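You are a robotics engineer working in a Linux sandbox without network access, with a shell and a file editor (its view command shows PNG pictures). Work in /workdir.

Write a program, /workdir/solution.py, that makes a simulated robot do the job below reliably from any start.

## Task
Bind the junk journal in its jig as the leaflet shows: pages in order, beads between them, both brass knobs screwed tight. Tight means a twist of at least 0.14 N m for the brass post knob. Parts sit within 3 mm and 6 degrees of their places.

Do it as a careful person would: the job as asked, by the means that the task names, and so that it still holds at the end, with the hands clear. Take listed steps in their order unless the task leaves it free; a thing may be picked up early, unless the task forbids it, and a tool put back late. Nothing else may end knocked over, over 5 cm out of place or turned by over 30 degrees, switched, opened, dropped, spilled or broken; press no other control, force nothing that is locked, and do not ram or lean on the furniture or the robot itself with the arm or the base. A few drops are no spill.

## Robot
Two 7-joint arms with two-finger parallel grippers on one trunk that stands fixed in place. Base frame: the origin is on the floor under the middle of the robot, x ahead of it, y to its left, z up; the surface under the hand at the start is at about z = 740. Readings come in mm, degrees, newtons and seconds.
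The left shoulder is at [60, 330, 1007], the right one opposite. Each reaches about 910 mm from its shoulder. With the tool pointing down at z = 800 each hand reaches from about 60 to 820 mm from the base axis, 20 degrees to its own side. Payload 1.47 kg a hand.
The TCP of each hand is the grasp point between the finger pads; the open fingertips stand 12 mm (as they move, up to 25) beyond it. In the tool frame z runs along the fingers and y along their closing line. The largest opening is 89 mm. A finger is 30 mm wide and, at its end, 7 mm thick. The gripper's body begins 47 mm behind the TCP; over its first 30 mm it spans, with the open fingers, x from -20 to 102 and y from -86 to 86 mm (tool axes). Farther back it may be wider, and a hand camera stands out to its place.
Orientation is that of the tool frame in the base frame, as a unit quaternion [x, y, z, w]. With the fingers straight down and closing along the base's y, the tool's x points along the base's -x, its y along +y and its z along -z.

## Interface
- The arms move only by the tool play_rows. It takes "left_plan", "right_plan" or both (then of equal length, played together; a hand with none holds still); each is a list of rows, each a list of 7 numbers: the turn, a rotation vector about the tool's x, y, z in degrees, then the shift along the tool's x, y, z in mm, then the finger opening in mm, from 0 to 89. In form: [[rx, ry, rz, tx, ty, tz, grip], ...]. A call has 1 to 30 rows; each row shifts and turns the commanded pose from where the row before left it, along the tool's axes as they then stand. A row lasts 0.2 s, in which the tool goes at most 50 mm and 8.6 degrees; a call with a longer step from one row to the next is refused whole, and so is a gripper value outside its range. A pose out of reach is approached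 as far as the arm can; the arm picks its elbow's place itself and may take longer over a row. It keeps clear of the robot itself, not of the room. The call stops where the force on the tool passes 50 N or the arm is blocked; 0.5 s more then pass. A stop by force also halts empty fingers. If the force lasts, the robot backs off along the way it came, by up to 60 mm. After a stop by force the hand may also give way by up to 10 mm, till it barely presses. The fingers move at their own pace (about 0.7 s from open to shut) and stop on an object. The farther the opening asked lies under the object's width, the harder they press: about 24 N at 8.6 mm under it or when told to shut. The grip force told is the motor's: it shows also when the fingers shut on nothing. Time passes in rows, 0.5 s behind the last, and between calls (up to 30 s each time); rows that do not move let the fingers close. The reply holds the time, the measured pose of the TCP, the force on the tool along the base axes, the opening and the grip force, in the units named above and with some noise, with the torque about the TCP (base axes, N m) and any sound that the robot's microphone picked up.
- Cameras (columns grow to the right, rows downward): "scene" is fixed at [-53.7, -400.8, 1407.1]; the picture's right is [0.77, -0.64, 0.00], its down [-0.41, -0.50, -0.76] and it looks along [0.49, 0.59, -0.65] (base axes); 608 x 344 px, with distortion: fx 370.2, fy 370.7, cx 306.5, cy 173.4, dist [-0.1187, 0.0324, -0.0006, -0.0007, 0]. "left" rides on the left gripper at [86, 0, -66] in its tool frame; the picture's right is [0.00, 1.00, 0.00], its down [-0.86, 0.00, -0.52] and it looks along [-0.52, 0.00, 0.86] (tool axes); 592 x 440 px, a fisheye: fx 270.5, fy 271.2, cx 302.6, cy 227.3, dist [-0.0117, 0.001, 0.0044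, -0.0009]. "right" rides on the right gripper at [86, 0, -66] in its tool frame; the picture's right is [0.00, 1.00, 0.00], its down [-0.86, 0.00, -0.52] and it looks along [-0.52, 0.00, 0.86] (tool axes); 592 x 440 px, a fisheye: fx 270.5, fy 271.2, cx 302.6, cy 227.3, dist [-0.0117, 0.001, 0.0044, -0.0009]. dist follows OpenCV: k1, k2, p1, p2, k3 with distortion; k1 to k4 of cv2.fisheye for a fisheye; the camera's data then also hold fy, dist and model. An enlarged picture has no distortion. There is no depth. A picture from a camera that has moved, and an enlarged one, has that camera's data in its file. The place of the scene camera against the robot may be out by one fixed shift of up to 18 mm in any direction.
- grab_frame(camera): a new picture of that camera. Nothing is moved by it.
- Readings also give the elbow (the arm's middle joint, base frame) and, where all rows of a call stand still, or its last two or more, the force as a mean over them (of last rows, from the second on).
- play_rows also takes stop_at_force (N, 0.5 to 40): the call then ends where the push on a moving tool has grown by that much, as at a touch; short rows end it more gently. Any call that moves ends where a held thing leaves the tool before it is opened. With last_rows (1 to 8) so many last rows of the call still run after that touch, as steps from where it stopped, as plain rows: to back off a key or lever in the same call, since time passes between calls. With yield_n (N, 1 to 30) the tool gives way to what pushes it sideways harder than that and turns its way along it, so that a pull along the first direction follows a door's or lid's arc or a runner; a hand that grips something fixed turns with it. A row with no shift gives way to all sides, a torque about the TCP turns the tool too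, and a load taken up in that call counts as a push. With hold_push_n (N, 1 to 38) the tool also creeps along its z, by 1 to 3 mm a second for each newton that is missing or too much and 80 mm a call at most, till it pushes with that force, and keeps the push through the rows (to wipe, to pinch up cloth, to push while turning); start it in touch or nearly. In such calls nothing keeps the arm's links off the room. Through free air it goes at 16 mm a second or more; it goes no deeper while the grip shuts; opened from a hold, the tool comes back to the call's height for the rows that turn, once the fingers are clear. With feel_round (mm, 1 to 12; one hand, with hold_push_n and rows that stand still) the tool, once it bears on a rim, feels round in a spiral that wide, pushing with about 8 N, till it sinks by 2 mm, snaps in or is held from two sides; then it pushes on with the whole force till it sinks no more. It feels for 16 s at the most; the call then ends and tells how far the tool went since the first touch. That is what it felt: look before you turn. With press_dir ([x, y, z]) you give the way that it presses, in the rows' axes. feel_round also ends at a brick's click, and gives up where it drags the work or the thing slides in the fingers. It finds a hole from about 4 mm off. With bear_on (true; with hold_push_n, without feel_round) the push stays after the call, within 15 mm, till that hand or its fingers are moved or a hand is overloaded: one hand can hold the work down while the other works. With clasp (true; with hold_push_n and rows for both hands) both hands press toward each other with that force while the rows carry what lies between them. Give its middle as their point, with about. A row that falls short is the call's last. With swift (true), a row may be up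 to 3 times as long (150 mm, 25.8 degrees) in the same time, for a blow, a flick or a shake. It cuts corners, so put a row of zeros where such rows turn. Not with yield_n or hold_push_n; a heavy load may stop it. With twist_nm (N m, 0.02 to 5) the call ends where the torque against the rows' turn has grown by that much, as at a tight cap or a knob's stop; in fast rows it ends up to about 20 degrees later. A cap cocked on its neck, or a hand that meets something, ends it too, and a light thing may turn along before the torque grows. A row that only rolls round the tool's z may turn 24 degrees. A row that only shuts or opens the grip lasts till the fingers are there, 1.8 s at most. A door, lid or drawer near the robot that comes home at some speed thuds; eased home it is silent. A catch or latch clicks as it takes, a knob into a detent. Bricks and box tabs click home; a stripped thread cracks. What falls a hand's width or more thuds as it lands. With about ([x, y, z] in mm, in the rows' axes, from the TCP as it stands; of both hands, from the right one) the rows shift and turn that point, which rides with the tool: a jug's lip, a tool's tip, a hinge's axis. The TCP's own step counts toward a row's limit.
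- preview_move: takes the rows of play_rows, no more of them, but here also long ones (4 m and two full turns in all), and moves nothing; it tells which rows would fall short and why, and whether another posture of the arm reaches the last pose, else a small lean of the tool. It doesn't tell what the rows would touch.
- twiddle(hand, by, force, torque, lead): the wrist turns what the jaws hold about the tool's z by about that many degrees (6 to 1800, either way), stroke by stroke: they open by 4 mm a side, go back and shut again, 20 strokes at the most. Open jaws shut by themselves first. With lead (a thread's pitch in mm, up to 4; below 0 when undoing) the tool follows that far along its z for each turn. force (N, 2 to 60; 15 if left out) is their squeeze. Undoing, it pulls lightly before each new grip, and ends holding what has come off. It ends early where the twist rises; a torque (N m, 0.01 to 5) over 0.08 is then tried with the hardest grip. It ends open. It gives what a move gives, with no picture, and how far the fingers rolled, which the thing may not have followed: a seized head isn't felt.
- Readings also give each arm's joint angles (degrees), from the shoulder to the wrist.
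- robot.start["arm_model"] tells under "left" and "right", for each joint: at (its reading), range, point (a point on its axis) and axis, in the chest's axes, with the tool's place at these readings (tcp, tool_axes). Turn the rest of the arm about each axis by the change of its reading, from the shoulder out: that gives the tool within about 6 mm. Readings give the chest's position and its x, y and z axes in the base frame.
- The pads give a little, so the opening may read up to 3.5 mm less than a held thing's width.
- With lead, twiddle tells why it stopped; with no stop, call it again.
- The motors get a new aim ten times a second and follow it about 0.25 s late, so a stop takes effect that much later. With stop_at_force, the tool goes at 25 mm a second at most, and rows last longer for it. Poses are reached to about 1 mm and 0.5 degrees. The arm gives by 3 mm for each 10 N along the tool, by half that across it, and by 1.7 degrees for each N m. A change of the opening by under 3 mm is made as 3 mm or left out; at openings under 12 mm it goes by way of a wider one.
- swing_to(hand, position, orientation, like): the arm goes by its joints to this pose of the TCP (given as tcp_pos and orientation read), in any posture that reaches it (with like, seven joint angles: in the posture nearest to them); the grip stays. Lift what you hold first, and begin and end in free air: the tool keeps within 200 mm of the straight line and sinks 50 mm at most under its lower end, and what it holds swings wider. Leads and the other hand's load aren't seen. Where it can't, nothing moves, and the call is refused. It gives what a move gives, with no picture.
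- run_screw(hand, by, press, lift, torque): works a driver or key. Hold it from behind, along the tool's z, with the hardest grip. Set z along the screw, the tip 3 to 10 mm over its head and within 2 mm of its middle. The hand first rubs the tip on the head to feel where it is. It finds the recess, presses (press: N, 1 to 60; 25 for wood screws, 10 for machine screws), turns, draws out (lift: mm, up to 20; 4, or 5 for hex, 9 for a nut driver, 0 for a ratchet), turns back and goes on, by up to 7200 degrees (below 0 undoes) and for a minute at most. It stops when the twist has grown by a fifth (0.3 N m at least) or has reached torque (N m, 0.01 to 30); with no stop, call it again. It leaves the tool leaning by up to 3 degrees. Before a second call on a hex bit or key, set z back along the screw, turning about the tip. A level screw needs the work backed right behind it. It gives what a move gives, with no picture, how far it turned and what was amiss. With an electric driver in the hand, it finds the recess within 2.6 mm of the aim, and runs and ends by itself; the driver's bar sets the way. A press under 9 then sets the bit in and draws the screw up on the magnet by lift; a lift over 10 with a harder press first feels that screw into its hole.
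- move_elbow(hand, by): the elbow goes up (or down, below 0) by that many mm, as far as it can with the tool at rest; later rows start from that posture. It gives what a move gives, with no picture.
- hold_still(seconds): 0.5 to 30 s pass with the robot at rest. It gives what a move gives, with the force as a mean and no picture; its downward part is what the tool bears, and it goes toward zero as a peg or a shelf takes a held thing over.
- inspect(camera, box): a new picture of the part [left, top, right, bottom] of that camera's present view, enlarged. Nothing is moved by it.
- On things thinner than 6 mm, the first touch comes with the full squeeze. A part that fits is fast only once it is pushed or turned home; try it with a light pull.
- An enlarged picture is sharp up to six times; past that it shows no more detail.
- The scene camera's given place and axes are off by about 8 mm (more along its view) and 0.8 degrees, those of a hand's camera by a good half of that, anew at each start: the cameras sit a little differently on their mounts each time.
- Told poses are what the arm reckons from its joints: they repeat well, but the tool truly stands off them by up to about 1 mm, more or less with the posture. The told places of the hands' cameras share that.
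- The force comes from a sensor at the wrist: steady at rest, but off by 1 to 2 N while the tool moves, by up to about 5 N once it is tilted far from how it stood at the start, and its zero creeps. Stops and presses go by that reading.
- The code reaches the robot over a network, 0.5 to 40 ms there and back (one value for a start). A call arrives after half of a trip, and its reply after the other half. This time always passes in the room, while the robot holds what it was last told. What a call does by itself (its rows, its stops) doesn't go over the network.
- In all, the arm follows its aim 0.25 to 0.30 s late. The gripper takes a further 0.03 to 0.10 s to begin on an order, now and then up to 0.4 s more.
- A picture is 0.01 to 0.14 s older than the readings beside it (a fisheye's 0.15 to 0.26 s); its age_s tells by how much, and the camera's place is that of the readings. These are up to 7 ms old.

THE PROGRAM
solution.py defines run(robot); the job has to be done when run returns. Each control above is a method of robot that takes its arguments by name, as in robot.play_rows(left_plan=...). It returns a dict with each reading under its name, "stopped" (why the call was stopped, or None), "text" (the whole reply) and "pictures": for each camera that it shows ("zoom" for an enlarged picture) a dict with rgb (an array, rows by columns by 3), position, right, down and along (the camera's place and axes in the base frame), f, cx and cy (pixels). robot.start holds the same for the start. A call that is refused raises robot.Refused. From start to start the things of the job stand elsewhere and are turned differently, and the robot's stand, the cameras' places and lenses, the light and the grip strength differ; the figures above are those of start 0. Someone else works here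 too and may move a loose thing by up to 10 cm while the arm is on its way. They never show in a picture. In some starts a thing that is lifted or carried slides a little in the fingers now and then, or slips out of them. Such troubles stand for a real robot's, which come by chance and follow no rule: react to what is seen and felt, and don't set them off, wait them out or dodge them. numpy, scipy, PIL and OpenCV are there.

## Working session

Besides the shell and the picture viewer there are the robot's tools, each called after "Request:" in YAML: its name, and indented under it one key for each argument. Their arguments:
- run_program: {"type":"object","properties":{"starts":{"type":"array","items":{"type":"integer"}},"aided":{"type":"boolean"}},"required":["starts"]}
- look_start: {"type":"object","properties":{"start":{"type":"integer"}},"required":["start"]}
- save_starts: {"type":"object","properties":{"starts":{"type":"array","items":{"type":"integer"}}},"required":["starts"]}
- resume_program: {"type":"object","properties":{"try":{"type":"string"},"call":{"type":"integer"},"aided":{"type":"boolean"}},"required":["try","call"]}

Start 0 reads:
t: 0.0
left_tcp_pos: [435.8, 154.9, 1059.5]
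left_orientation: [0.0, 1.0, 0.0, 0.0]
left_force: [0.0, 0.0, 0.0]
left_wrist_torque: [0.0, 0.0, 0.0]
left_grip_width: 88.8
left_grasp_force: 0.0
left_joint angles: [66.6, -16.0, -36.2, 114.7, -9.5, 78.5, -146.6]
left_elbow: [72.0, 379.1, 1300.0]
right_tcp_pos: [429.8, -173.6, 1029.5]
right_orientation: [0.001, 1.0, -0.001, 0.0]
right_force: [0.0, 0.0, 0.0]
right_wrist_torque: [0.0, 0.0, 0.0]
right_grip_width: 88.8
right_grasp_force: 0.0
right_joint angles: [82.2, -25.1, -49.7, 121.4, -19.5, 76.3, -139.8]
right_elbow: [87.0, -428.1, 1287.0]
chest position: [0.1, -0.1, 1007.1]
chest axes: [[1.0, 0.0004, 0.0], [-0.0004, 1.0, 0.0], [0.0, 0.0, 1.0]]
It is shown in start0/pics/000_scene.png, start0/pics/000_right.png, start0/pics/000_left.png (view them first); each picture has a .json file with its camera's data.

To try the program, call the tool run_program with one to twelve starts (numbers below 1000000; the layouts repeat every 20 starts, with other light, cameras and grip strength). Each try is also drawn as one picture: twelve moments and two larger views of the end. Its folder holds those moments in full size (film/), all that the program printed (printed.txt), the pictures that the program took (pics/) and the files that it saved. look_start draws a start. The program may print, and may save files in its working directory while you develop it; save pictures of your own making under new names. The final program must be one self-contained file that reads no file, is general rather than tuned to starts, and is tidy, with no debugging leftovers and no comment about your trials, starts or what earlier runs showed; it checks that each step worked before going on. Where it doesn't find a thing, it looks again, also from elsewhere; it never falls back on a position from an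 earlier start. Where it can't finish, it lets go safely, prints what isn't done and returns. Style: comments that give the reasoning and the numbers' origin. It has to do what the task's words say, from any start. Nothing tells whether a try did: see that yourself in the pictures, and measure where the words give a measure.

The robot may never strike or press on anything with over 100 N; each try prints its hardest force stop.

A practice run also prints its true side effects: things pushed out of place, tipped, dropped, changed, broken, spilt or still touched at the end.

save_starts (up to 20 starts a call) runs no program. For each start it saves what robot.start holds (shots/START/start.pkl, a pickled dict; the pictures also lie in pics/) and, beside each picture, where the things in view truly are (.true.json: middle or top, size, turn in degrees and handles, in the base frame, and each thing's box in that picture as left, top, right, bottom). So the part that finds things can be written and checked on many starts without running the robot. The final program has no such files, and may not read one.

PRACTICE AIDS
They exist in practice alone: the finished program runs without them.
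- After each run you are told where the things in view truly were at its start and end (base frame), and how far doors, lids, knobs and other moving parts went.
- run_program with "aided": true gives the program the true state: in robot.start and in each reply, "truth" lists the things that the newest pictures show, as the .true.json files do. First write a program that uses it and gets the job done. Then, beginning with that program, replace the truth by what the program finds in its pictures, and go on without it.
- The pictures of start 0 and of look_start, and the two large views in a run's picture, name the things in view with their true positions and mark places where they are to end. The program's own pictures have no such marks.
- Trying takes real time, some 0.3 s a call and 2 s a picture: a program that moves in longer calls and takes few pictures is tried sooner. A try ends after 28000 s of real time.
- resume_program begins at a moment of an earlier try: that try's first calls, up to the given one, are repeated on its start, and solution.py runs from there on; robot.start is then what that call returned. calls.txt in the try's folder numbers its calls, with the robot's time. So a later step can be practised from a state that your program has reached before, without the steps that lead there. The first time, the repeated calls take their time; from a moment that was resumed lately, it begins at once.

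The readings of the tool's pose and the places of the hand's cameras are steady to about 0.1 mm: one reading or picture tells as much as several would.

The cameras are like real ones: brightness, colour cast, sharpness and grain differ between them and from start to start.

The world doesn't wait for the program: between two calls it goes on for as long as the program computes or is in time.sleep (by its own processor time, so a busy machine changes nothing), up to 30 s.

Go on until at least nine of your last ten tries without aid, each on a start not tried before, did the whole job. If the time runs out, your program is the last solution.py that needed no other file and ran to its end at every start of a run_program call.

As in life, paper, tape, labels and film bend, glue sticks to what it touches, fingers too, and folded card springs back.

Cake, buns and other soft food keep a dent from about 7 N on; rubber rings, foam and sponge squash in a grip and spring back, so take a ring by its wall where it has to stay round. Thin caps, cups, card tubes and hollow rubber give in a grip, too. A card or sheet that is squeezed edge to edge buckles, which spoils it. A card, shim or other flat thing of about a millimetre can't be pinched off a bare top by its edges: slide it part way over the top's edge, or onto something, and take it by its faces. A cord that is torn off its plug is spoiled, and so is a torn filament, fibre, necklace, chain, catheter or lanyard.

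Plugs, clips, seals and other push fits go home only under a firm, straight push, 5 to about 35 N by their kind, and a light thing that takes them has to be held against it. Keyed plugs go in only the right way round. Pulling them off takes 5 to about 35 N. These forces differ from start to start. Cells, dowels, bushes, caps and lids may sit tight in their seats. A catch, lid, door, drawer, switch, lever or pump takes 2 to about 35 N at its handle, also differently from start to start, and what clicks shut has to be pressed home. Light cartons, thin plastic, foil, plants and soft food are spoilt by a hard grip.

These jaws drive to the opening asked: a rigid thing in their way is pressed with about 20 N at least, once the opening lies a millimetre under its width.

```bash
cd /workdir; ls -laR . | head -50; cat start0/pics/*.json; nproc; free -g; python3 -c "import cv2, scipy, numpy; print(cv2.__version__, scipy.__version__, numpy.__version__)"
```

```text
.:
total 16
drwxr-xr-x  4 agent agent 4096 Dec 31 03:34 .
drwxr-xr-x 22 root  root  4096 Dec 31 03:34 ..
drwxr-xr-x  2 agent agent 4096 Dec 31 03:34 pics
drwxr-xr-x  3 agent agent 4096 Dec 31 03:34 start0

./pics:
total 8
drwxr-xr-x 2 agent agent 4096 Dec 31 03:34 .
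drwxr-xr-x 4 agent agent 4096 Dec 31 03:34 ..

./start0:
total 12
drwxr-xr-x 3 agent agent 4096 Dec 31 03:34 .
drwxr-xr-x 4 agent agent 4096 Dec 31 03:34 ..
drwxr-xr-x 2 agent agent 4096 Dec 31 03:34 pics

./start0/pics:
total 1052
drwxr-xr-x 2 agent agent   4096 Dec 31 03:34 .
drwxr-xr-x 3 agent agent   4096 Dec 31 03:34 ..
-rw-r--r-- 1 agent agent    270 Jan  1  1970 000_left.json
-rw-r--r-- 1 agent agent 409921 Jan  1  1970 000_left.png
-rw-r--r-- 1 agent agent    269 Jan  1  1970 000_right.json
-rw-r--r-- 1 agent agent 318457 Jan  1  1970 000_right.png
-rw-r--r-- 1 agent agent    277 Jan  1  1970 000_scene.json
-rw-r--r-- 1 agent agent 322082 Jan  1  1970 000_scene.png
{"position": [349.9, 154.4, 1126.0], "right": [-0.0001, 1.0, 0.0006], "down": [0.8567, -0.0003, 0.5157], "along": [0.5157, 0.0006, -0.8567], "f": 270.5, "cx": 302.6, "cy": 227.3, "fy": 271.2, "dist": [-0.0117, 0.001, 0.0044, -0.0009], "model": "fisheye", "age_s": 0.161}{"position": [344.2, -173.0, 1095.5], "right": [0.0016, 1.0, -0.0], "down": [0.8561, -0.0014, 0.5168], "along": [0.5168, -0.0009, -0.8561], "f": 270.5, "cx": 302.6, "cy": 227.3, "fy": 271.2, "dist": [-0.0117, 0.001, 0.0044, -0.0009], "model": "fisheye", "age_s": 0.253}{"position": [-53.7, -400.8, 1407.1], "right": [0.7698, -0.6383, 0.0], "down": [-0.4123, -0.4972, -0.7634], "along": [0.4873, 0.5877, -0.6459], "f": 370.2, "cx": 306.5, "cy": 173.4, "fy": 370.7, "dist": [-0.1187, 0.0324, -0.0006, -0.0007, 0], "model": "radial", "age_s": 0.046}2
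               total        used        free      shared  buff/cache   available
Mem:               3           0           3           0           0           3
Swap:              0           0           0
4.12.0 1.16.1 2.3.5
```

View /workdir/start0/pics/000_scene.png

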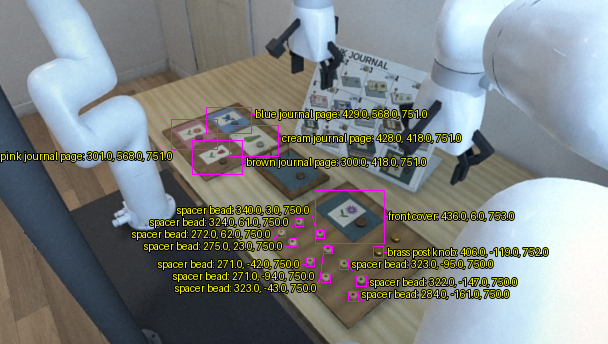

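View /workdir/start0/pics/000_right.png

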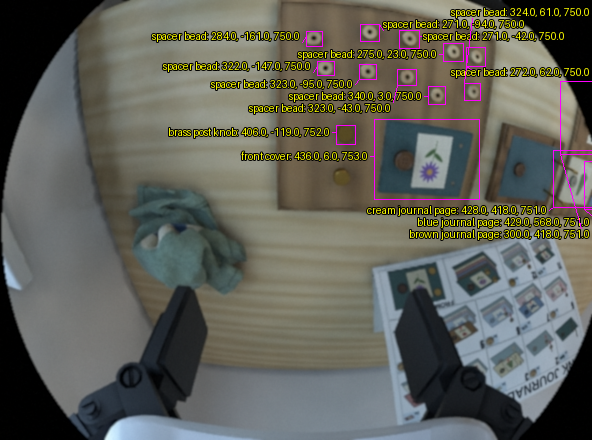

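View /workdir/start0/pics/000_left.png

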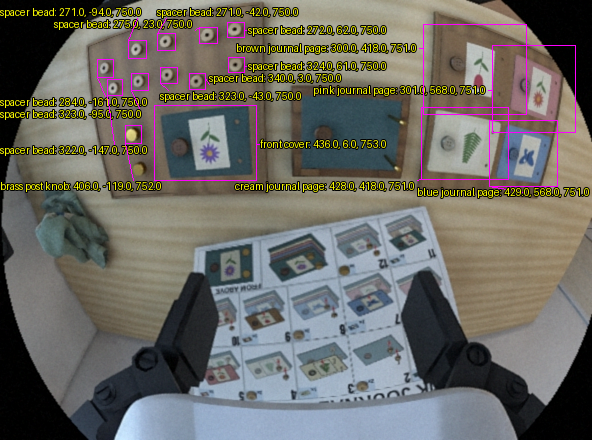

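Request:
save_starts:
  starts: [0,1,2,3,4,5,6,7,8,9,10,11,12,13,14,15,16,17,18,19]

```text
shots/0: start.pkl, pics/000_scene.true.json, pics/000_right.true.json, pics/000_left.true.json
shots/1: start.pkl, pics/000_scene.true.json, pics/000_right.true.json, pics/000_left.true.json
shots/2: start.pkl, pics/000_scene.true.json, pics/000_right.true.json, pics/000_left.true.json
shots/3: start.pkl, pics/000_scene.true.json, pics/000_right.true.json, pics/000_left.true.json
shots/4: start.pkl, pics/000_scene.true.json, pics/000_right.true.json, pics/000_left.true.json
shots/5: start.pkl, pics/000_scene.true.json, pics/000_right.true.json, pics/000_left.true.json
shots/6: start.pkl, pics/000_scene.true.json, pics/000_right.true.json, pics/000_left.true.json
shots/7: start.pkl, pics/000_scene.true.json, pics/000_right.true.json, pics/000_left.true.json
shots/8: start.pkl, pics/000_scene.true.json, pics/000_right.true.json, pics/000_left.true.json
shots/9: start.pkl, pics/000_scene.true.json, pics/000_right.true.json, pics/000_left.true.json
shots/10: start.pkl, pics/000_scene.true.json, pics/000_right.true.json, pics/000_left.true.json
shots/11: start.pkl, pics/000_scene.true.json, pics/000_right.true.json, pics/000_left.true.json
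shots/12: start.pkl, pics/000_scene.true.json, pics/000_right.true.json, pics/000_left.true.json
shots/13: start.pkl, pics/000_scene.true.json, pics/000_right.true.json, pics/000_left.true.json
shots/14: start.pkl, pics/000_scene.true.json, pics/000_right.true.json, pics/000_left.true.json
shots/15: start.pkl, pics/000_scene.true.json, pics/000_right.true.json, pics/000_left.true.json
shots/16: start.pkl, pics/000_scene.true.json, pics/000_right.true.json, pics/000_left.true.json
shots/17: start.pkl, pics/000_scene.true.json, pics/000_right.true.json, pics/000_left.true.json
shots/18: start.pkl, pics/000_scene.true.json, pics/000_right.true.json, pics/000_left.true.json
shots/19: start.pkl, pics/000_scene.true.json, pics/000_right.true.json, pics/000_left.true.json
```

Request:
look_start:
  start: 1

```text
t: 0.0
left_tcp_pos: [488.7, 215.4, 1000.4]
left_orientation: [-0.001, 1.0, 0.0, 0.0]
left_force: [0.0, 0.0, 0.0]
left_wrist_torque: [0.0, 0.0, 0.0]
left_grip_width: 88.9
left_grasp_force: 0.1
left_joint angles: [101.7, -31.6, -72.8, 116.4, -31.0, 76.2, -140.0]
left_elbow: [137.1, 456.9, 1264.8]
right_tcp_pos: [429.9, -172.7, 1013.2]
right_orientation: [0.0, 1.0, 0.0, 0.0]
right_force: [0.0, 0.0, 0.0]
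right_wrist_torque: [0.0, 0.0, 0.0]
right_grip_width: 88.9
right_grasp_force: 0.0
right_joint angles: [82.4, -24.8, -50.7, 123.7, -19.8, 73.5, -139.7]
right_elbow: [88.1, -427.1, 1287.0]
chest position: [-0.0, 0.1, 1006.9]
chest axes: [[1.0, 0.0004, 0.0], [-0.0004, 1.0, 0.0], [0.0, 0.0, 1.0]]
pictures: runs/002_start1/pics/000_scene.png, runs/002_start1/pics/000_right.png, runs/002_start1/pics/000_left.png
```

```bash
cd /workdir; ls -R shots/0 runs; for c in scene left right; do python3 -c "
import json
d=json.load(open('shots/0/pics/000_$c.true.json'))
print(type(d))
for x in (d if isinstance(d,list) else d.items()): print(x)
"; done; python3 -c "
import pickle
d=pickle.load(open('shots/0/start.pkl','rb'))
for k,v in d.items():
    if k=='pictures':
        for c,p in v.items(): print(c,{a:(b if a!='rgb' else b.shape) for a,b in p.items()})
    else: print(k,repr(v))
"
```

```text
runs:
002_start1

runs/002_start1:
pics

runs/002_start1/pics:
000_left.json
000_left.png
000_right.json
000_right.png
000_scene.json
000_scene.png

shots/0:
pics
start.pkl

shots/0/pics:
000_left.json
000_left.png
000_left.true.json
000_right.json
000_right.png
000_right.true.json
000_scene.json
000_scene.png
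000_scene.true.json
<class 'dict'>
('time_s', 0.0)
('things', [{'name': 'spacer bead', 'centre': [272.0, 62.0, 750.0], 'size': [19.0, 19.0, 9.0], 'yaw': -90.0, 'tilt': 0, 'foot_top_z': [746.0, 755.0], 'box': [277, 229, 285, 237]}, {'name': 'spacer bead', 'centre': [275.0, 23.0, 750.0], 'size': [19.0, 19.0, 9.0], 'yaw': 11.0, 'tilt': 0, 'foot_top_z': [746.0, 755.0], 'box': [289, 238, 297, 246]}, {'name': 'cream journal page', 'centre': [428.0, 418.0, 751.0], 'size': [134.0, 99.0, 11.0], 'yaw': -90.0, 'tilt': 0, 'foot_top_z': [746.0, 757.0], 'box': [229, 125, 278, 156]}, {'name': 'spacer bead', 'centre': [271.0, -42.0, 750.0], 'size': [19.0, 19.0, 9.0], 'yaw': -90.0, 'tilt': 0, 'foot_top_z': [746.0, 755.0], 'box': [306, 257, 314, 266]}, {'name': 'spacer bead', 'centre': [271.0, -94.0, 750.0], 'size': [19.0, 19.0, 9.0], 'yaw': -90.0, 'tilt': 0, 'foot_top_z': [746.0, 755.0], 'box': [321, 273, 330, 282]}, {'name': 'pink journal page', 'centre': [301.0, 568.0, 751.0], 'size': [134.0, 99.0, 11.0], 'yaw': -90.0, 'tilt': 0, 'foot_top_z': [746.0, 757.0], 'box': [171, 119, 217, 149]}, {'name': 'spacer bead', 'centre': [284.0, -161.0, 750.0], 'size': [19.0, 19.0, 9.0], 'yaw': 76.0, 'tilt': 0, 'foot_top_z': [746.0, 755.0], 'box': [348, 291, 358, 301]}, {'name': 'spacer bead', 'centre': [324.0, 61.0, 750.0], 'size': [19.0, 19.0, 9.0], 'yaw': -90.0, 'tilt': 0, 'foot_top_z': [746.0, 755.0], 'box': [295, 218, 303, 226]}, {'name': 'blue journal page', 'centre': [429.0, 568.0, 751.0], 'size': [134.0, 99.0, 11.0], 'yaw': -90.0, 'tilt': 0, 'foot_top_z': [746.0, 757.0], 'box': [206, 107, 251, 133]}, {'name': 'spacer bead', 'centre': [340.0, 3.0, 750.0], 'size': [19.0, 19.0, 9.0], 'yaw': 151.0, 'tilt': 0, 'foot_top_z': [746.0, 755.0], 'box': [316, 230, 324, 238]}, {'name': 'spacer bead', 'centre':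 [323.0, -43.0, 750.0], 'size': [19.0, 19.0, 9.0], 'yaw': -90.0, 'tilt': 0, 'foot_top_z': [746.0, 755.0], 'box': [323, 246, 332, 253]}, {'name': 'brown journal page', 'centre': [300.0, 418.0, 751.0], 'size': [134.0, 99.0, 11.0], 'yaw': -90.0, 'tilt': 0, 'foot_top_z': [746.0, 757.0], 'box': [192, 140, 242, 174]}, {'name': 'spacer bead', 'centre': [323.0, -95.0, 750.0], 'size': [19.0, 19.0, 9.0], 'yaw': -90.0, 'tilt': 0, 'foot_top_z': [746.0, 755.0], 'box': [339, 259, 348, 269]}, {'name': 'spacer bead', 'centre': [322.0, -147.0, 750.0], 'size': [19.0, 19.0, 9.0], 'yaw': -90.0, 'tilt': 0, 'foot_top_z': [746.0, 755.0], 'box': [356, 275, 366, 286]}, {'name': 'front cover', 'centre': [436.0, 6.0, 753.0], 'size': [140.0, 105.0, 14.0], 'yaw': -90.0, 'tilt': 0, 'foot_top_z': [746.0, 760.0], 'box': [315, 190, 384, 243]}, {'name': 'brass post knob', 'centre': [406.0, -119.0, 752.0], 'size': [22.0, 22.0, 13.0], 'yaw': 90.0, 'tilt': 0, 'foot_top_z': [746.0, 759.0], 'box': [373, 246, 383, 257]}])
<class 'dict'>
('time_s', 0.0)
('things', [{'name': 'spacer bead', 'centre': [272.0, 62.0, 750.0], 'size': [19.0, 19.0, 9.0], 'yaw': -90.0, 'tilt': 0, 'foot_top_z': [746.0, 755.0], 'box': [227, 22, 244, 37]}, {'name': 'spacer bead', 'centre': [275.0, 23.0, 750.0], 'size': [19.0, 19.0, 9.0], 'yaw': 11.0, 'tilt': 0, 'foot_top_z': [746.0, 755.0], 'box': [199, 27, 217, 43]}, {'name': 'cream journal page', 'centre': [428.0, 418.0, 751.0], 'size': [134.0, 99.0, 11.0], 'yaw': -90.0, 'tilt': 0, 'foot_top_z': [746.0, 757.0], 'box': [421, 107, 508, 179]}, {'name': 'spacer bead', 'centre': [271.0, -42.0, 750.0], 'size': [19.0, 19.0, 9.0], 'yaw': -90.0, 'tilt': 0, 'foot_top_z': [746.0, 755.0], 'box': [157, 33, 175, 50]}, {'name': 'spacer bead', 'centre': [271.0, -94.0, 750.0], 'size': [19.0, 19.0, 9.0],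 'yaw': -90.0, 'tilt': 0, 'foot_top_z': [746.0, 755.0], 'box': [128, 40, 146, 58]}, {'name': 'pink journal page', 'centre': [301.0, 568.0, 751.0], 'size': [134.0, 99.0, 11.0], 'yaw': -90.0, 'tilt': 0, 'foot_top_z': [746.0, 757.0], 'box': [492, 45, 575, 132]}, {'name': 'spacer bead', 'centre': [284.0, -161.0, 750.0], 'size': [19.0, 19.0, 9.0], 'yaw': 76.0, 'tilt': 0, 'foot_top_z': [746.0, 755.0], 'box': [97, 59, 113, 77]}, {'name': 'spacer bead', 'centre': [324.0, 61.0, 750.0], 'size': [19.0, 19.0, 9.0], 'yaw': -90.0, 'tilt': 0, 'foot_top_z': [746.0, 755.0], 'box': [228, 57, 244, 72]}, {'name': 'blue journal page', 'centre': [429.0, 568.0, 751.0], 'size': [134.0, 99.0, 11.0], 'yaw': -90.0, 'tilt': 0, 'foot_top_z': [746.0, 757.0], 'box': [489, 120, 557, 186]}, {'name': 'spacer bead', 'centre': [340.0, 3.0, 750.0], 'size': [19.0, 19.0, 9.0], 'yaw': 151.0, 'tilt': 0, 'foot_top_z': [746.0, 755.0], 'box': [189, 73, 205, 89]}, {'name': 'spacer bead', 'centre': [323.0, -43.0, 750.0], 'size': [19.0, 19.0, 9.0], 'yaw': -90.0, 'tilt': 0, 'foot_top_z': [746.0, 755.0], 'box': [160, 67, 177, 83]}, {'name': 'brown journal page', 'centre': [300.0, 418.0, 751.0], 'size': [134.0, 99.0, 11.0], 'yaw': -90.0, 'tilt': 0, 'foot_top_z': [746.0, 757.0], 'box': [423, 24, 526, 114]}, {'name': 'spacer bead', 'centre': [323.0, -95.0, 750.0], 'size': [19.0, 19.0, 9.0], 'yaw': -90.0, 'tilt': 0, 'foot_top_z': [746.0, 755.0], 'box': [131, 73, 148, 90]}, {'name': 'spacer bead', 'centre': [322.0, -147.0, 750.0], 'size': [19.0, 19.0, 9.0], 'yaw': -90.0, 'tilt': 0, 'foot_top_z': [746.0, 755.0], 'box': [107, 79, 122, 95]}, {'name': 'front cover', 'centre': [436.0, 6.0, 753.0], 'size': [140.0, 105.0, 14.0], 'yaw': -90.0, 'tilt': 0, 'foot_top_z': [746.0, 760.0], 'box': [154, 105, 256, 180]}, {'name': 'brass post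 knob', 'centre': [406.0, -119.0, 752.0], 'size': [22.0, 22.0, 13.0], 'yaw': 90.0, 'tilt': 0, 'foot_top_z': [746.0, 759.0], 'box': [125, 125, 141, 143]}])
<class 'dict'>
('time_s', 0.0)
('things', [{'name': 'spacer bead', 'centre': [272.0, 62.0, 750.0], 'size': [19.0, 19.0, 9.0], 'yaw': -90.0, 'tilt': 0, 'foot_top_z': [746.0, 755.0], 'box': [466, 47, 485, 66]}, {'name': 'spacer bead', 'centre': [275.0, 23.0, 750.0], 'size': [19.0, 19.0, 9.0], 'yaw': 11.0, 'tilt': 0, 'foot_top_z': [746.0, 755.0], 'box': [443, 43, 463, 61]}, {'name': 'cream journal page', 'centre': [428.0, 418.0, 751.0], 'size': [134.0, 99.0, 11.0], 'yaw': -90.0, 'tilt': 0, 'foot_top_z': [746.0, 757.0], 'box': [553, 150, 602, 207]}, {'name': 'spacer bead', 'centre': [271.0, -42.0, 750.0], 'size': [19.0, 19.0, 9.0], 'yaw': -90.0, 'tilt': 0, 'foot_top_z': [746.0, 755.0], 'box': [399, 30, 419, 48]}, {'name': 'spacer bead', 'centre': [271.0, -94.0, 750.0], 'size': [19.0, 19.0, 9.0], 'yaw': -90.0, 'tilt': 0, 'foot_top_z': [746.0, 755.0], 'box': [360, 24, 379, 41]}, {'name': 'pink journal page', 'centre': [301.0, 568.0, 751.0], 'size': [134.0, 99.0, 11.0], 'yaw': -90.0, 'tilt': 0, 'foot_top_z': [746.0, 757.0]}, {'name': 'spacer bead', 'centre': [284.0, -161.0, 750.0], 'size': [19.0, 19.0, 9.0], 'yaw': 76.0, 'tilt': 0, 'foot_top_z': [746.0, 755.0], 'box': [306, 31, 322, 46]}, {'name': 'spacer bead', 'centre': [324.0, 61.0, 750.0], 'size': [19.0, 19.0, 9.0], 'yaw': -90.0, 'tilt': 0, 'foot_top_z': [746.0, 755.0], 'box': [464, 83, 480, 100]}, {'name': 'blue journal page', 'centre': [429.0, 568.0, 751.0], 'size': [134.0, 99.0, 11.0], 'yaw': -90.0, 'tilt': 0, 'foot_top_z': [746.0, 757.0], 'box': [584, 161, 607, 209]}, {'name': 'spacer bead', 'centre': [340.0, 3.0, 750.0], 'size': [19.0, 19.0, 9.0], 'yaw': 151.0, 'tilt':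 0, 'foot_top_z': [746.0, 755.0], 'box': [428, 86, 445, 104]}, {'name': 'spacer bead', 'centre': [323.0, -43.0, 750.0], 'size': [19.0, 19.0, 9.0], 'yaw': -90.0, 'tilt': 0, 'foot_top_z': [746.0, 755.0], 'box': [397, 69, 416, 85]}, {'name': 'brown journal page', 'centre': [300.0, 418.0, 751.0], 'size': [134.0, 99.0, 11.0], 'yaw': -90.0, 'tilt': 0, 'foot_top_z': [746.0, 757.0], 'box': [560, 81, 602, 154]}, {'name': 'spacer bead', 'centre': [323.0, -95.0, 750.0], 'size': [19.0, 19.0, 9.0], 'yaw': -90.0, 'tilt': 0, 'foot_top_z': [746.0, 755.0], 'box': [359, 64, 376, 79]}, {'name': 'spacer bead', 'centre': [322.0, -147.0, 750.0], 'size': [19.0, 19.0, 9.0], 'yaw': -90.0, 'tilt': 0, 'foot_top_z': [746.0, 755.0], 'box': [317, 61, 334, 75]}, {'name': 'front cover', 'centre': [436.0, 6.0, 753.0], 'size': [140.0, 105.0, 14.0], 'yaw': -90.0, 'tilt': 0, 'foot_top_z': [746.0, 760.0], 'box': [374, 119, 479, 199]}, {'name': 'brass post knob', 'centre': [406.0, -119.0, 752.0], 'size': [22.0, 22.0, 13.0], 'yaw': 90.0, 'tilt': 0, 'foot_top_z': [746.0, 759.0], 'box': [336, 125, 355, 144]}])
stopped None
text 't: 0.0\nleft_tcp_pos: [435.8, 154.9, 1059.5]\nleft_orientation: [0.0, 1.0, 0.0, 0.0]\nleft_force: [0.0, 0.0, 0.0]\nleft_wrist_torque: [0.0, 0.0, 0.0]\nleft_grip_width: 88.8\nleft_grasp_force: 0.0\nleft_joint angles: [66.6, -16.0, -36.2, 114.7, -9.5, 78.5, -146.6]\nleft_elbow: [72.0, 379.1, 1300.0]\nright_tcp_pos: [429.8, -173.6, 1029.5]\nright_orientation: [0.001, 1.0, -0.001, 0.0]\nright_force: [0.0, 0.0, 0.0]\nright_wrist_torque: [0.0, 0.0, 0.0]\nright_grip_width: 88.8\nright_grasp_force: 0.0\nright_joint angles: [82.2, -25.1, -49.7, 121.4, -19.5, 76.3, -139.8]\nright_elbow: [87.0, -428.1, 1287.0]\nchest position: [0.1, -0.1, 1007.1]\nchest axes: [[1.0, 0.0004, 0.0], [-0.0004, 1.0, 0.0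], [0.0, 0.0, 1.0]]'
t 0.0
left_tcp_pos [435.8, 154.9, 1059.5]
left_orientation [0.0, 1.0, 0.0, 0.0]
left_force [0.0, 0.0, 0.0]
left_wrist_torque [0.0, 0.0, 0.0]
left_grip_width 88.8
left_grasp_force 0.0
left_joint angles [66.6, -16.0, -36.2, 114.7, -9.5, 78.5, -146.6]
left_elbow [72.0, 379.1, 1300.0]
right_tcp_pos [429.8, -173.6, 1029.5]
right_orientation [0.001, 1.0, -0.001, 0.0]
right_force [0.0, 0.0, 0.0]
right_wrist_torque [0.0, 0.0, 0.0]
right_grip_width 88.8
right_grasp_force 0.0
right_joint angles [82.2, -25.1, -49.7, 121.4, -19.5, 76.3, -139.8]
right_elbow [87.0, -428.1, 1287.0]
chest position [0.1, -0.1, 1007.1]
chest axes [[1.0, 0.0004, 0.0], [-0.0004, 1.0, 0.0], [0.0, 0.0, 1.0]]
scene {'position': array([ -53.7, -400.8, 1407.1]), 'right': array([ 0.7698, -0.6383,  0.    ]), 'down': array([-0.4123, -0.4972, -0.7634]), 'along': array([ 0.4873,  0.5877, -0.6459]), 'f': 370.2, 'cx': 306.5, 'cy': 173.4, 'fy': 370.7, 'dist': array([-0.1187,  0.0324, -0.0006, -0.0007,  0.    ]), 'model': 'radial', 'age_s': 0.046, 'rgb': (344, 608, 3)}
right {'position': array([ 344.2, -173. , 1095.5]), 'right': array([ 0.0016,  1.    , -0.    ]), 'down': array([ 0.8561, -0.0014,  0.5168]), 'along': array([ 0.5168, -0.0009, -0.8561]), 'f': 270.5, 'cx': 302.6, 'cy': 227.3, 'fy': 271.2, 'dist': array([-0.0117,  0.001 ,  0.0044, -0.0009]), 'model': 'fisheye', 'age_s': 0.253, 'rgb': (440, 592, 3)}
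left {'position': array([ 349.9,  154.4, 1126. ]), 'right': array([-1.e-04,  1.e+00,  6.e-04]), 'down': array([ 8.567e-01, -3.000e-04,  5.157e-01]), 'along': array([ 5.157e-01,  6.000e-04, -8.567e-01]), 'f': 270.5, 'cx': 302.6, 'cy': 227.3, 'fy': 271.2, 'dist': array([-0.0117,  0.001 ,  0.0044, -0.0009]), 'model': 'fisheye', 'age_s': 0.161, 'rgb': (440, 592, 3)}
arm_model {'left': {'at': [66.65, -15.99, -36.23, 114.75, -9.54, 78.45, -146.59], 'range': [[-175.0, 175.0], [-116.0, 118.0], [-175.0, 175.0], [-3.0, 181.0], [-175.0, 175.0], [-95.0, 178.0], [-175.0, 175.0]], 'point': [[60.0, 330.0, 0.0], [60.0, 330.0, 0.0], [28.0, 404.1, 281.7], [72.6, 379.0, 293.3], [372.6, 196.5, 299.5], [372.6, 196.5, 299.5], [436.0, 154.6, 202.5]], 'axis': [[0.0, 0.0, -1.0], [0.9181, 0.3964, 0.0], [0.1092, -0.2529, -0.9613], [0.5153, 0.8414, -0.1628], [-0.8177, 0.5396, 0.2006], [0.5507, 0.8347, -0.0005], [0.0006, 0.0002, 1.0]], 'slides': [False, False, False, False, False, False, False], 'tcp': [435.9, 154.6, 52.7], 'tool_axes': [[-1.0, 0.0001, 0.0006], [0.0001, 1.0, -0.0002], [-0.0006, -0.0002, -1.0]]}, 'right': {'at': [82.22, -25.07, -49.73, 121.35, -19.5, 76.31, -139.8], 'range': [[-175.0, 175.0], [-116.0, 118.0], [-175.0, 175.0], [-3.0, 181.0], [-175.0, 175.0], [-95.0, 178.0], [-175.0, 175.0]], 'point': [[60.0, -330.0, 0.0], [60.0, -330.0, 0.0], [43.2, -453.0, 265.4], [87.0, -428.0, 279.8], [371.5, -222.3, 269.5], [371.5, -222.3, 269.5], [429.6, -173.5, 172.4]], 'axis': [[0.0, 0.0, 1.0], [-0.9908, 0.1354, 0.0], [-0.0574, -0.4199, 0.9058], [-0.5468, 0.7723, 0.3234], [0.7432, 0.6255, -0.2374], [-0.6441, 0.7649, -0.001], [0.0001, -0.0011, -1.0]], 'slides': [False, False, False, False, False, False, False], 'tcp': [429.6, -173.7, 22.6], 'tool_axes': [[-1.0, 0.0017, -0.0001], [0.0017, 1.0, -0.0011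], [0.0001, -0.0011, -1.0]]}}
```

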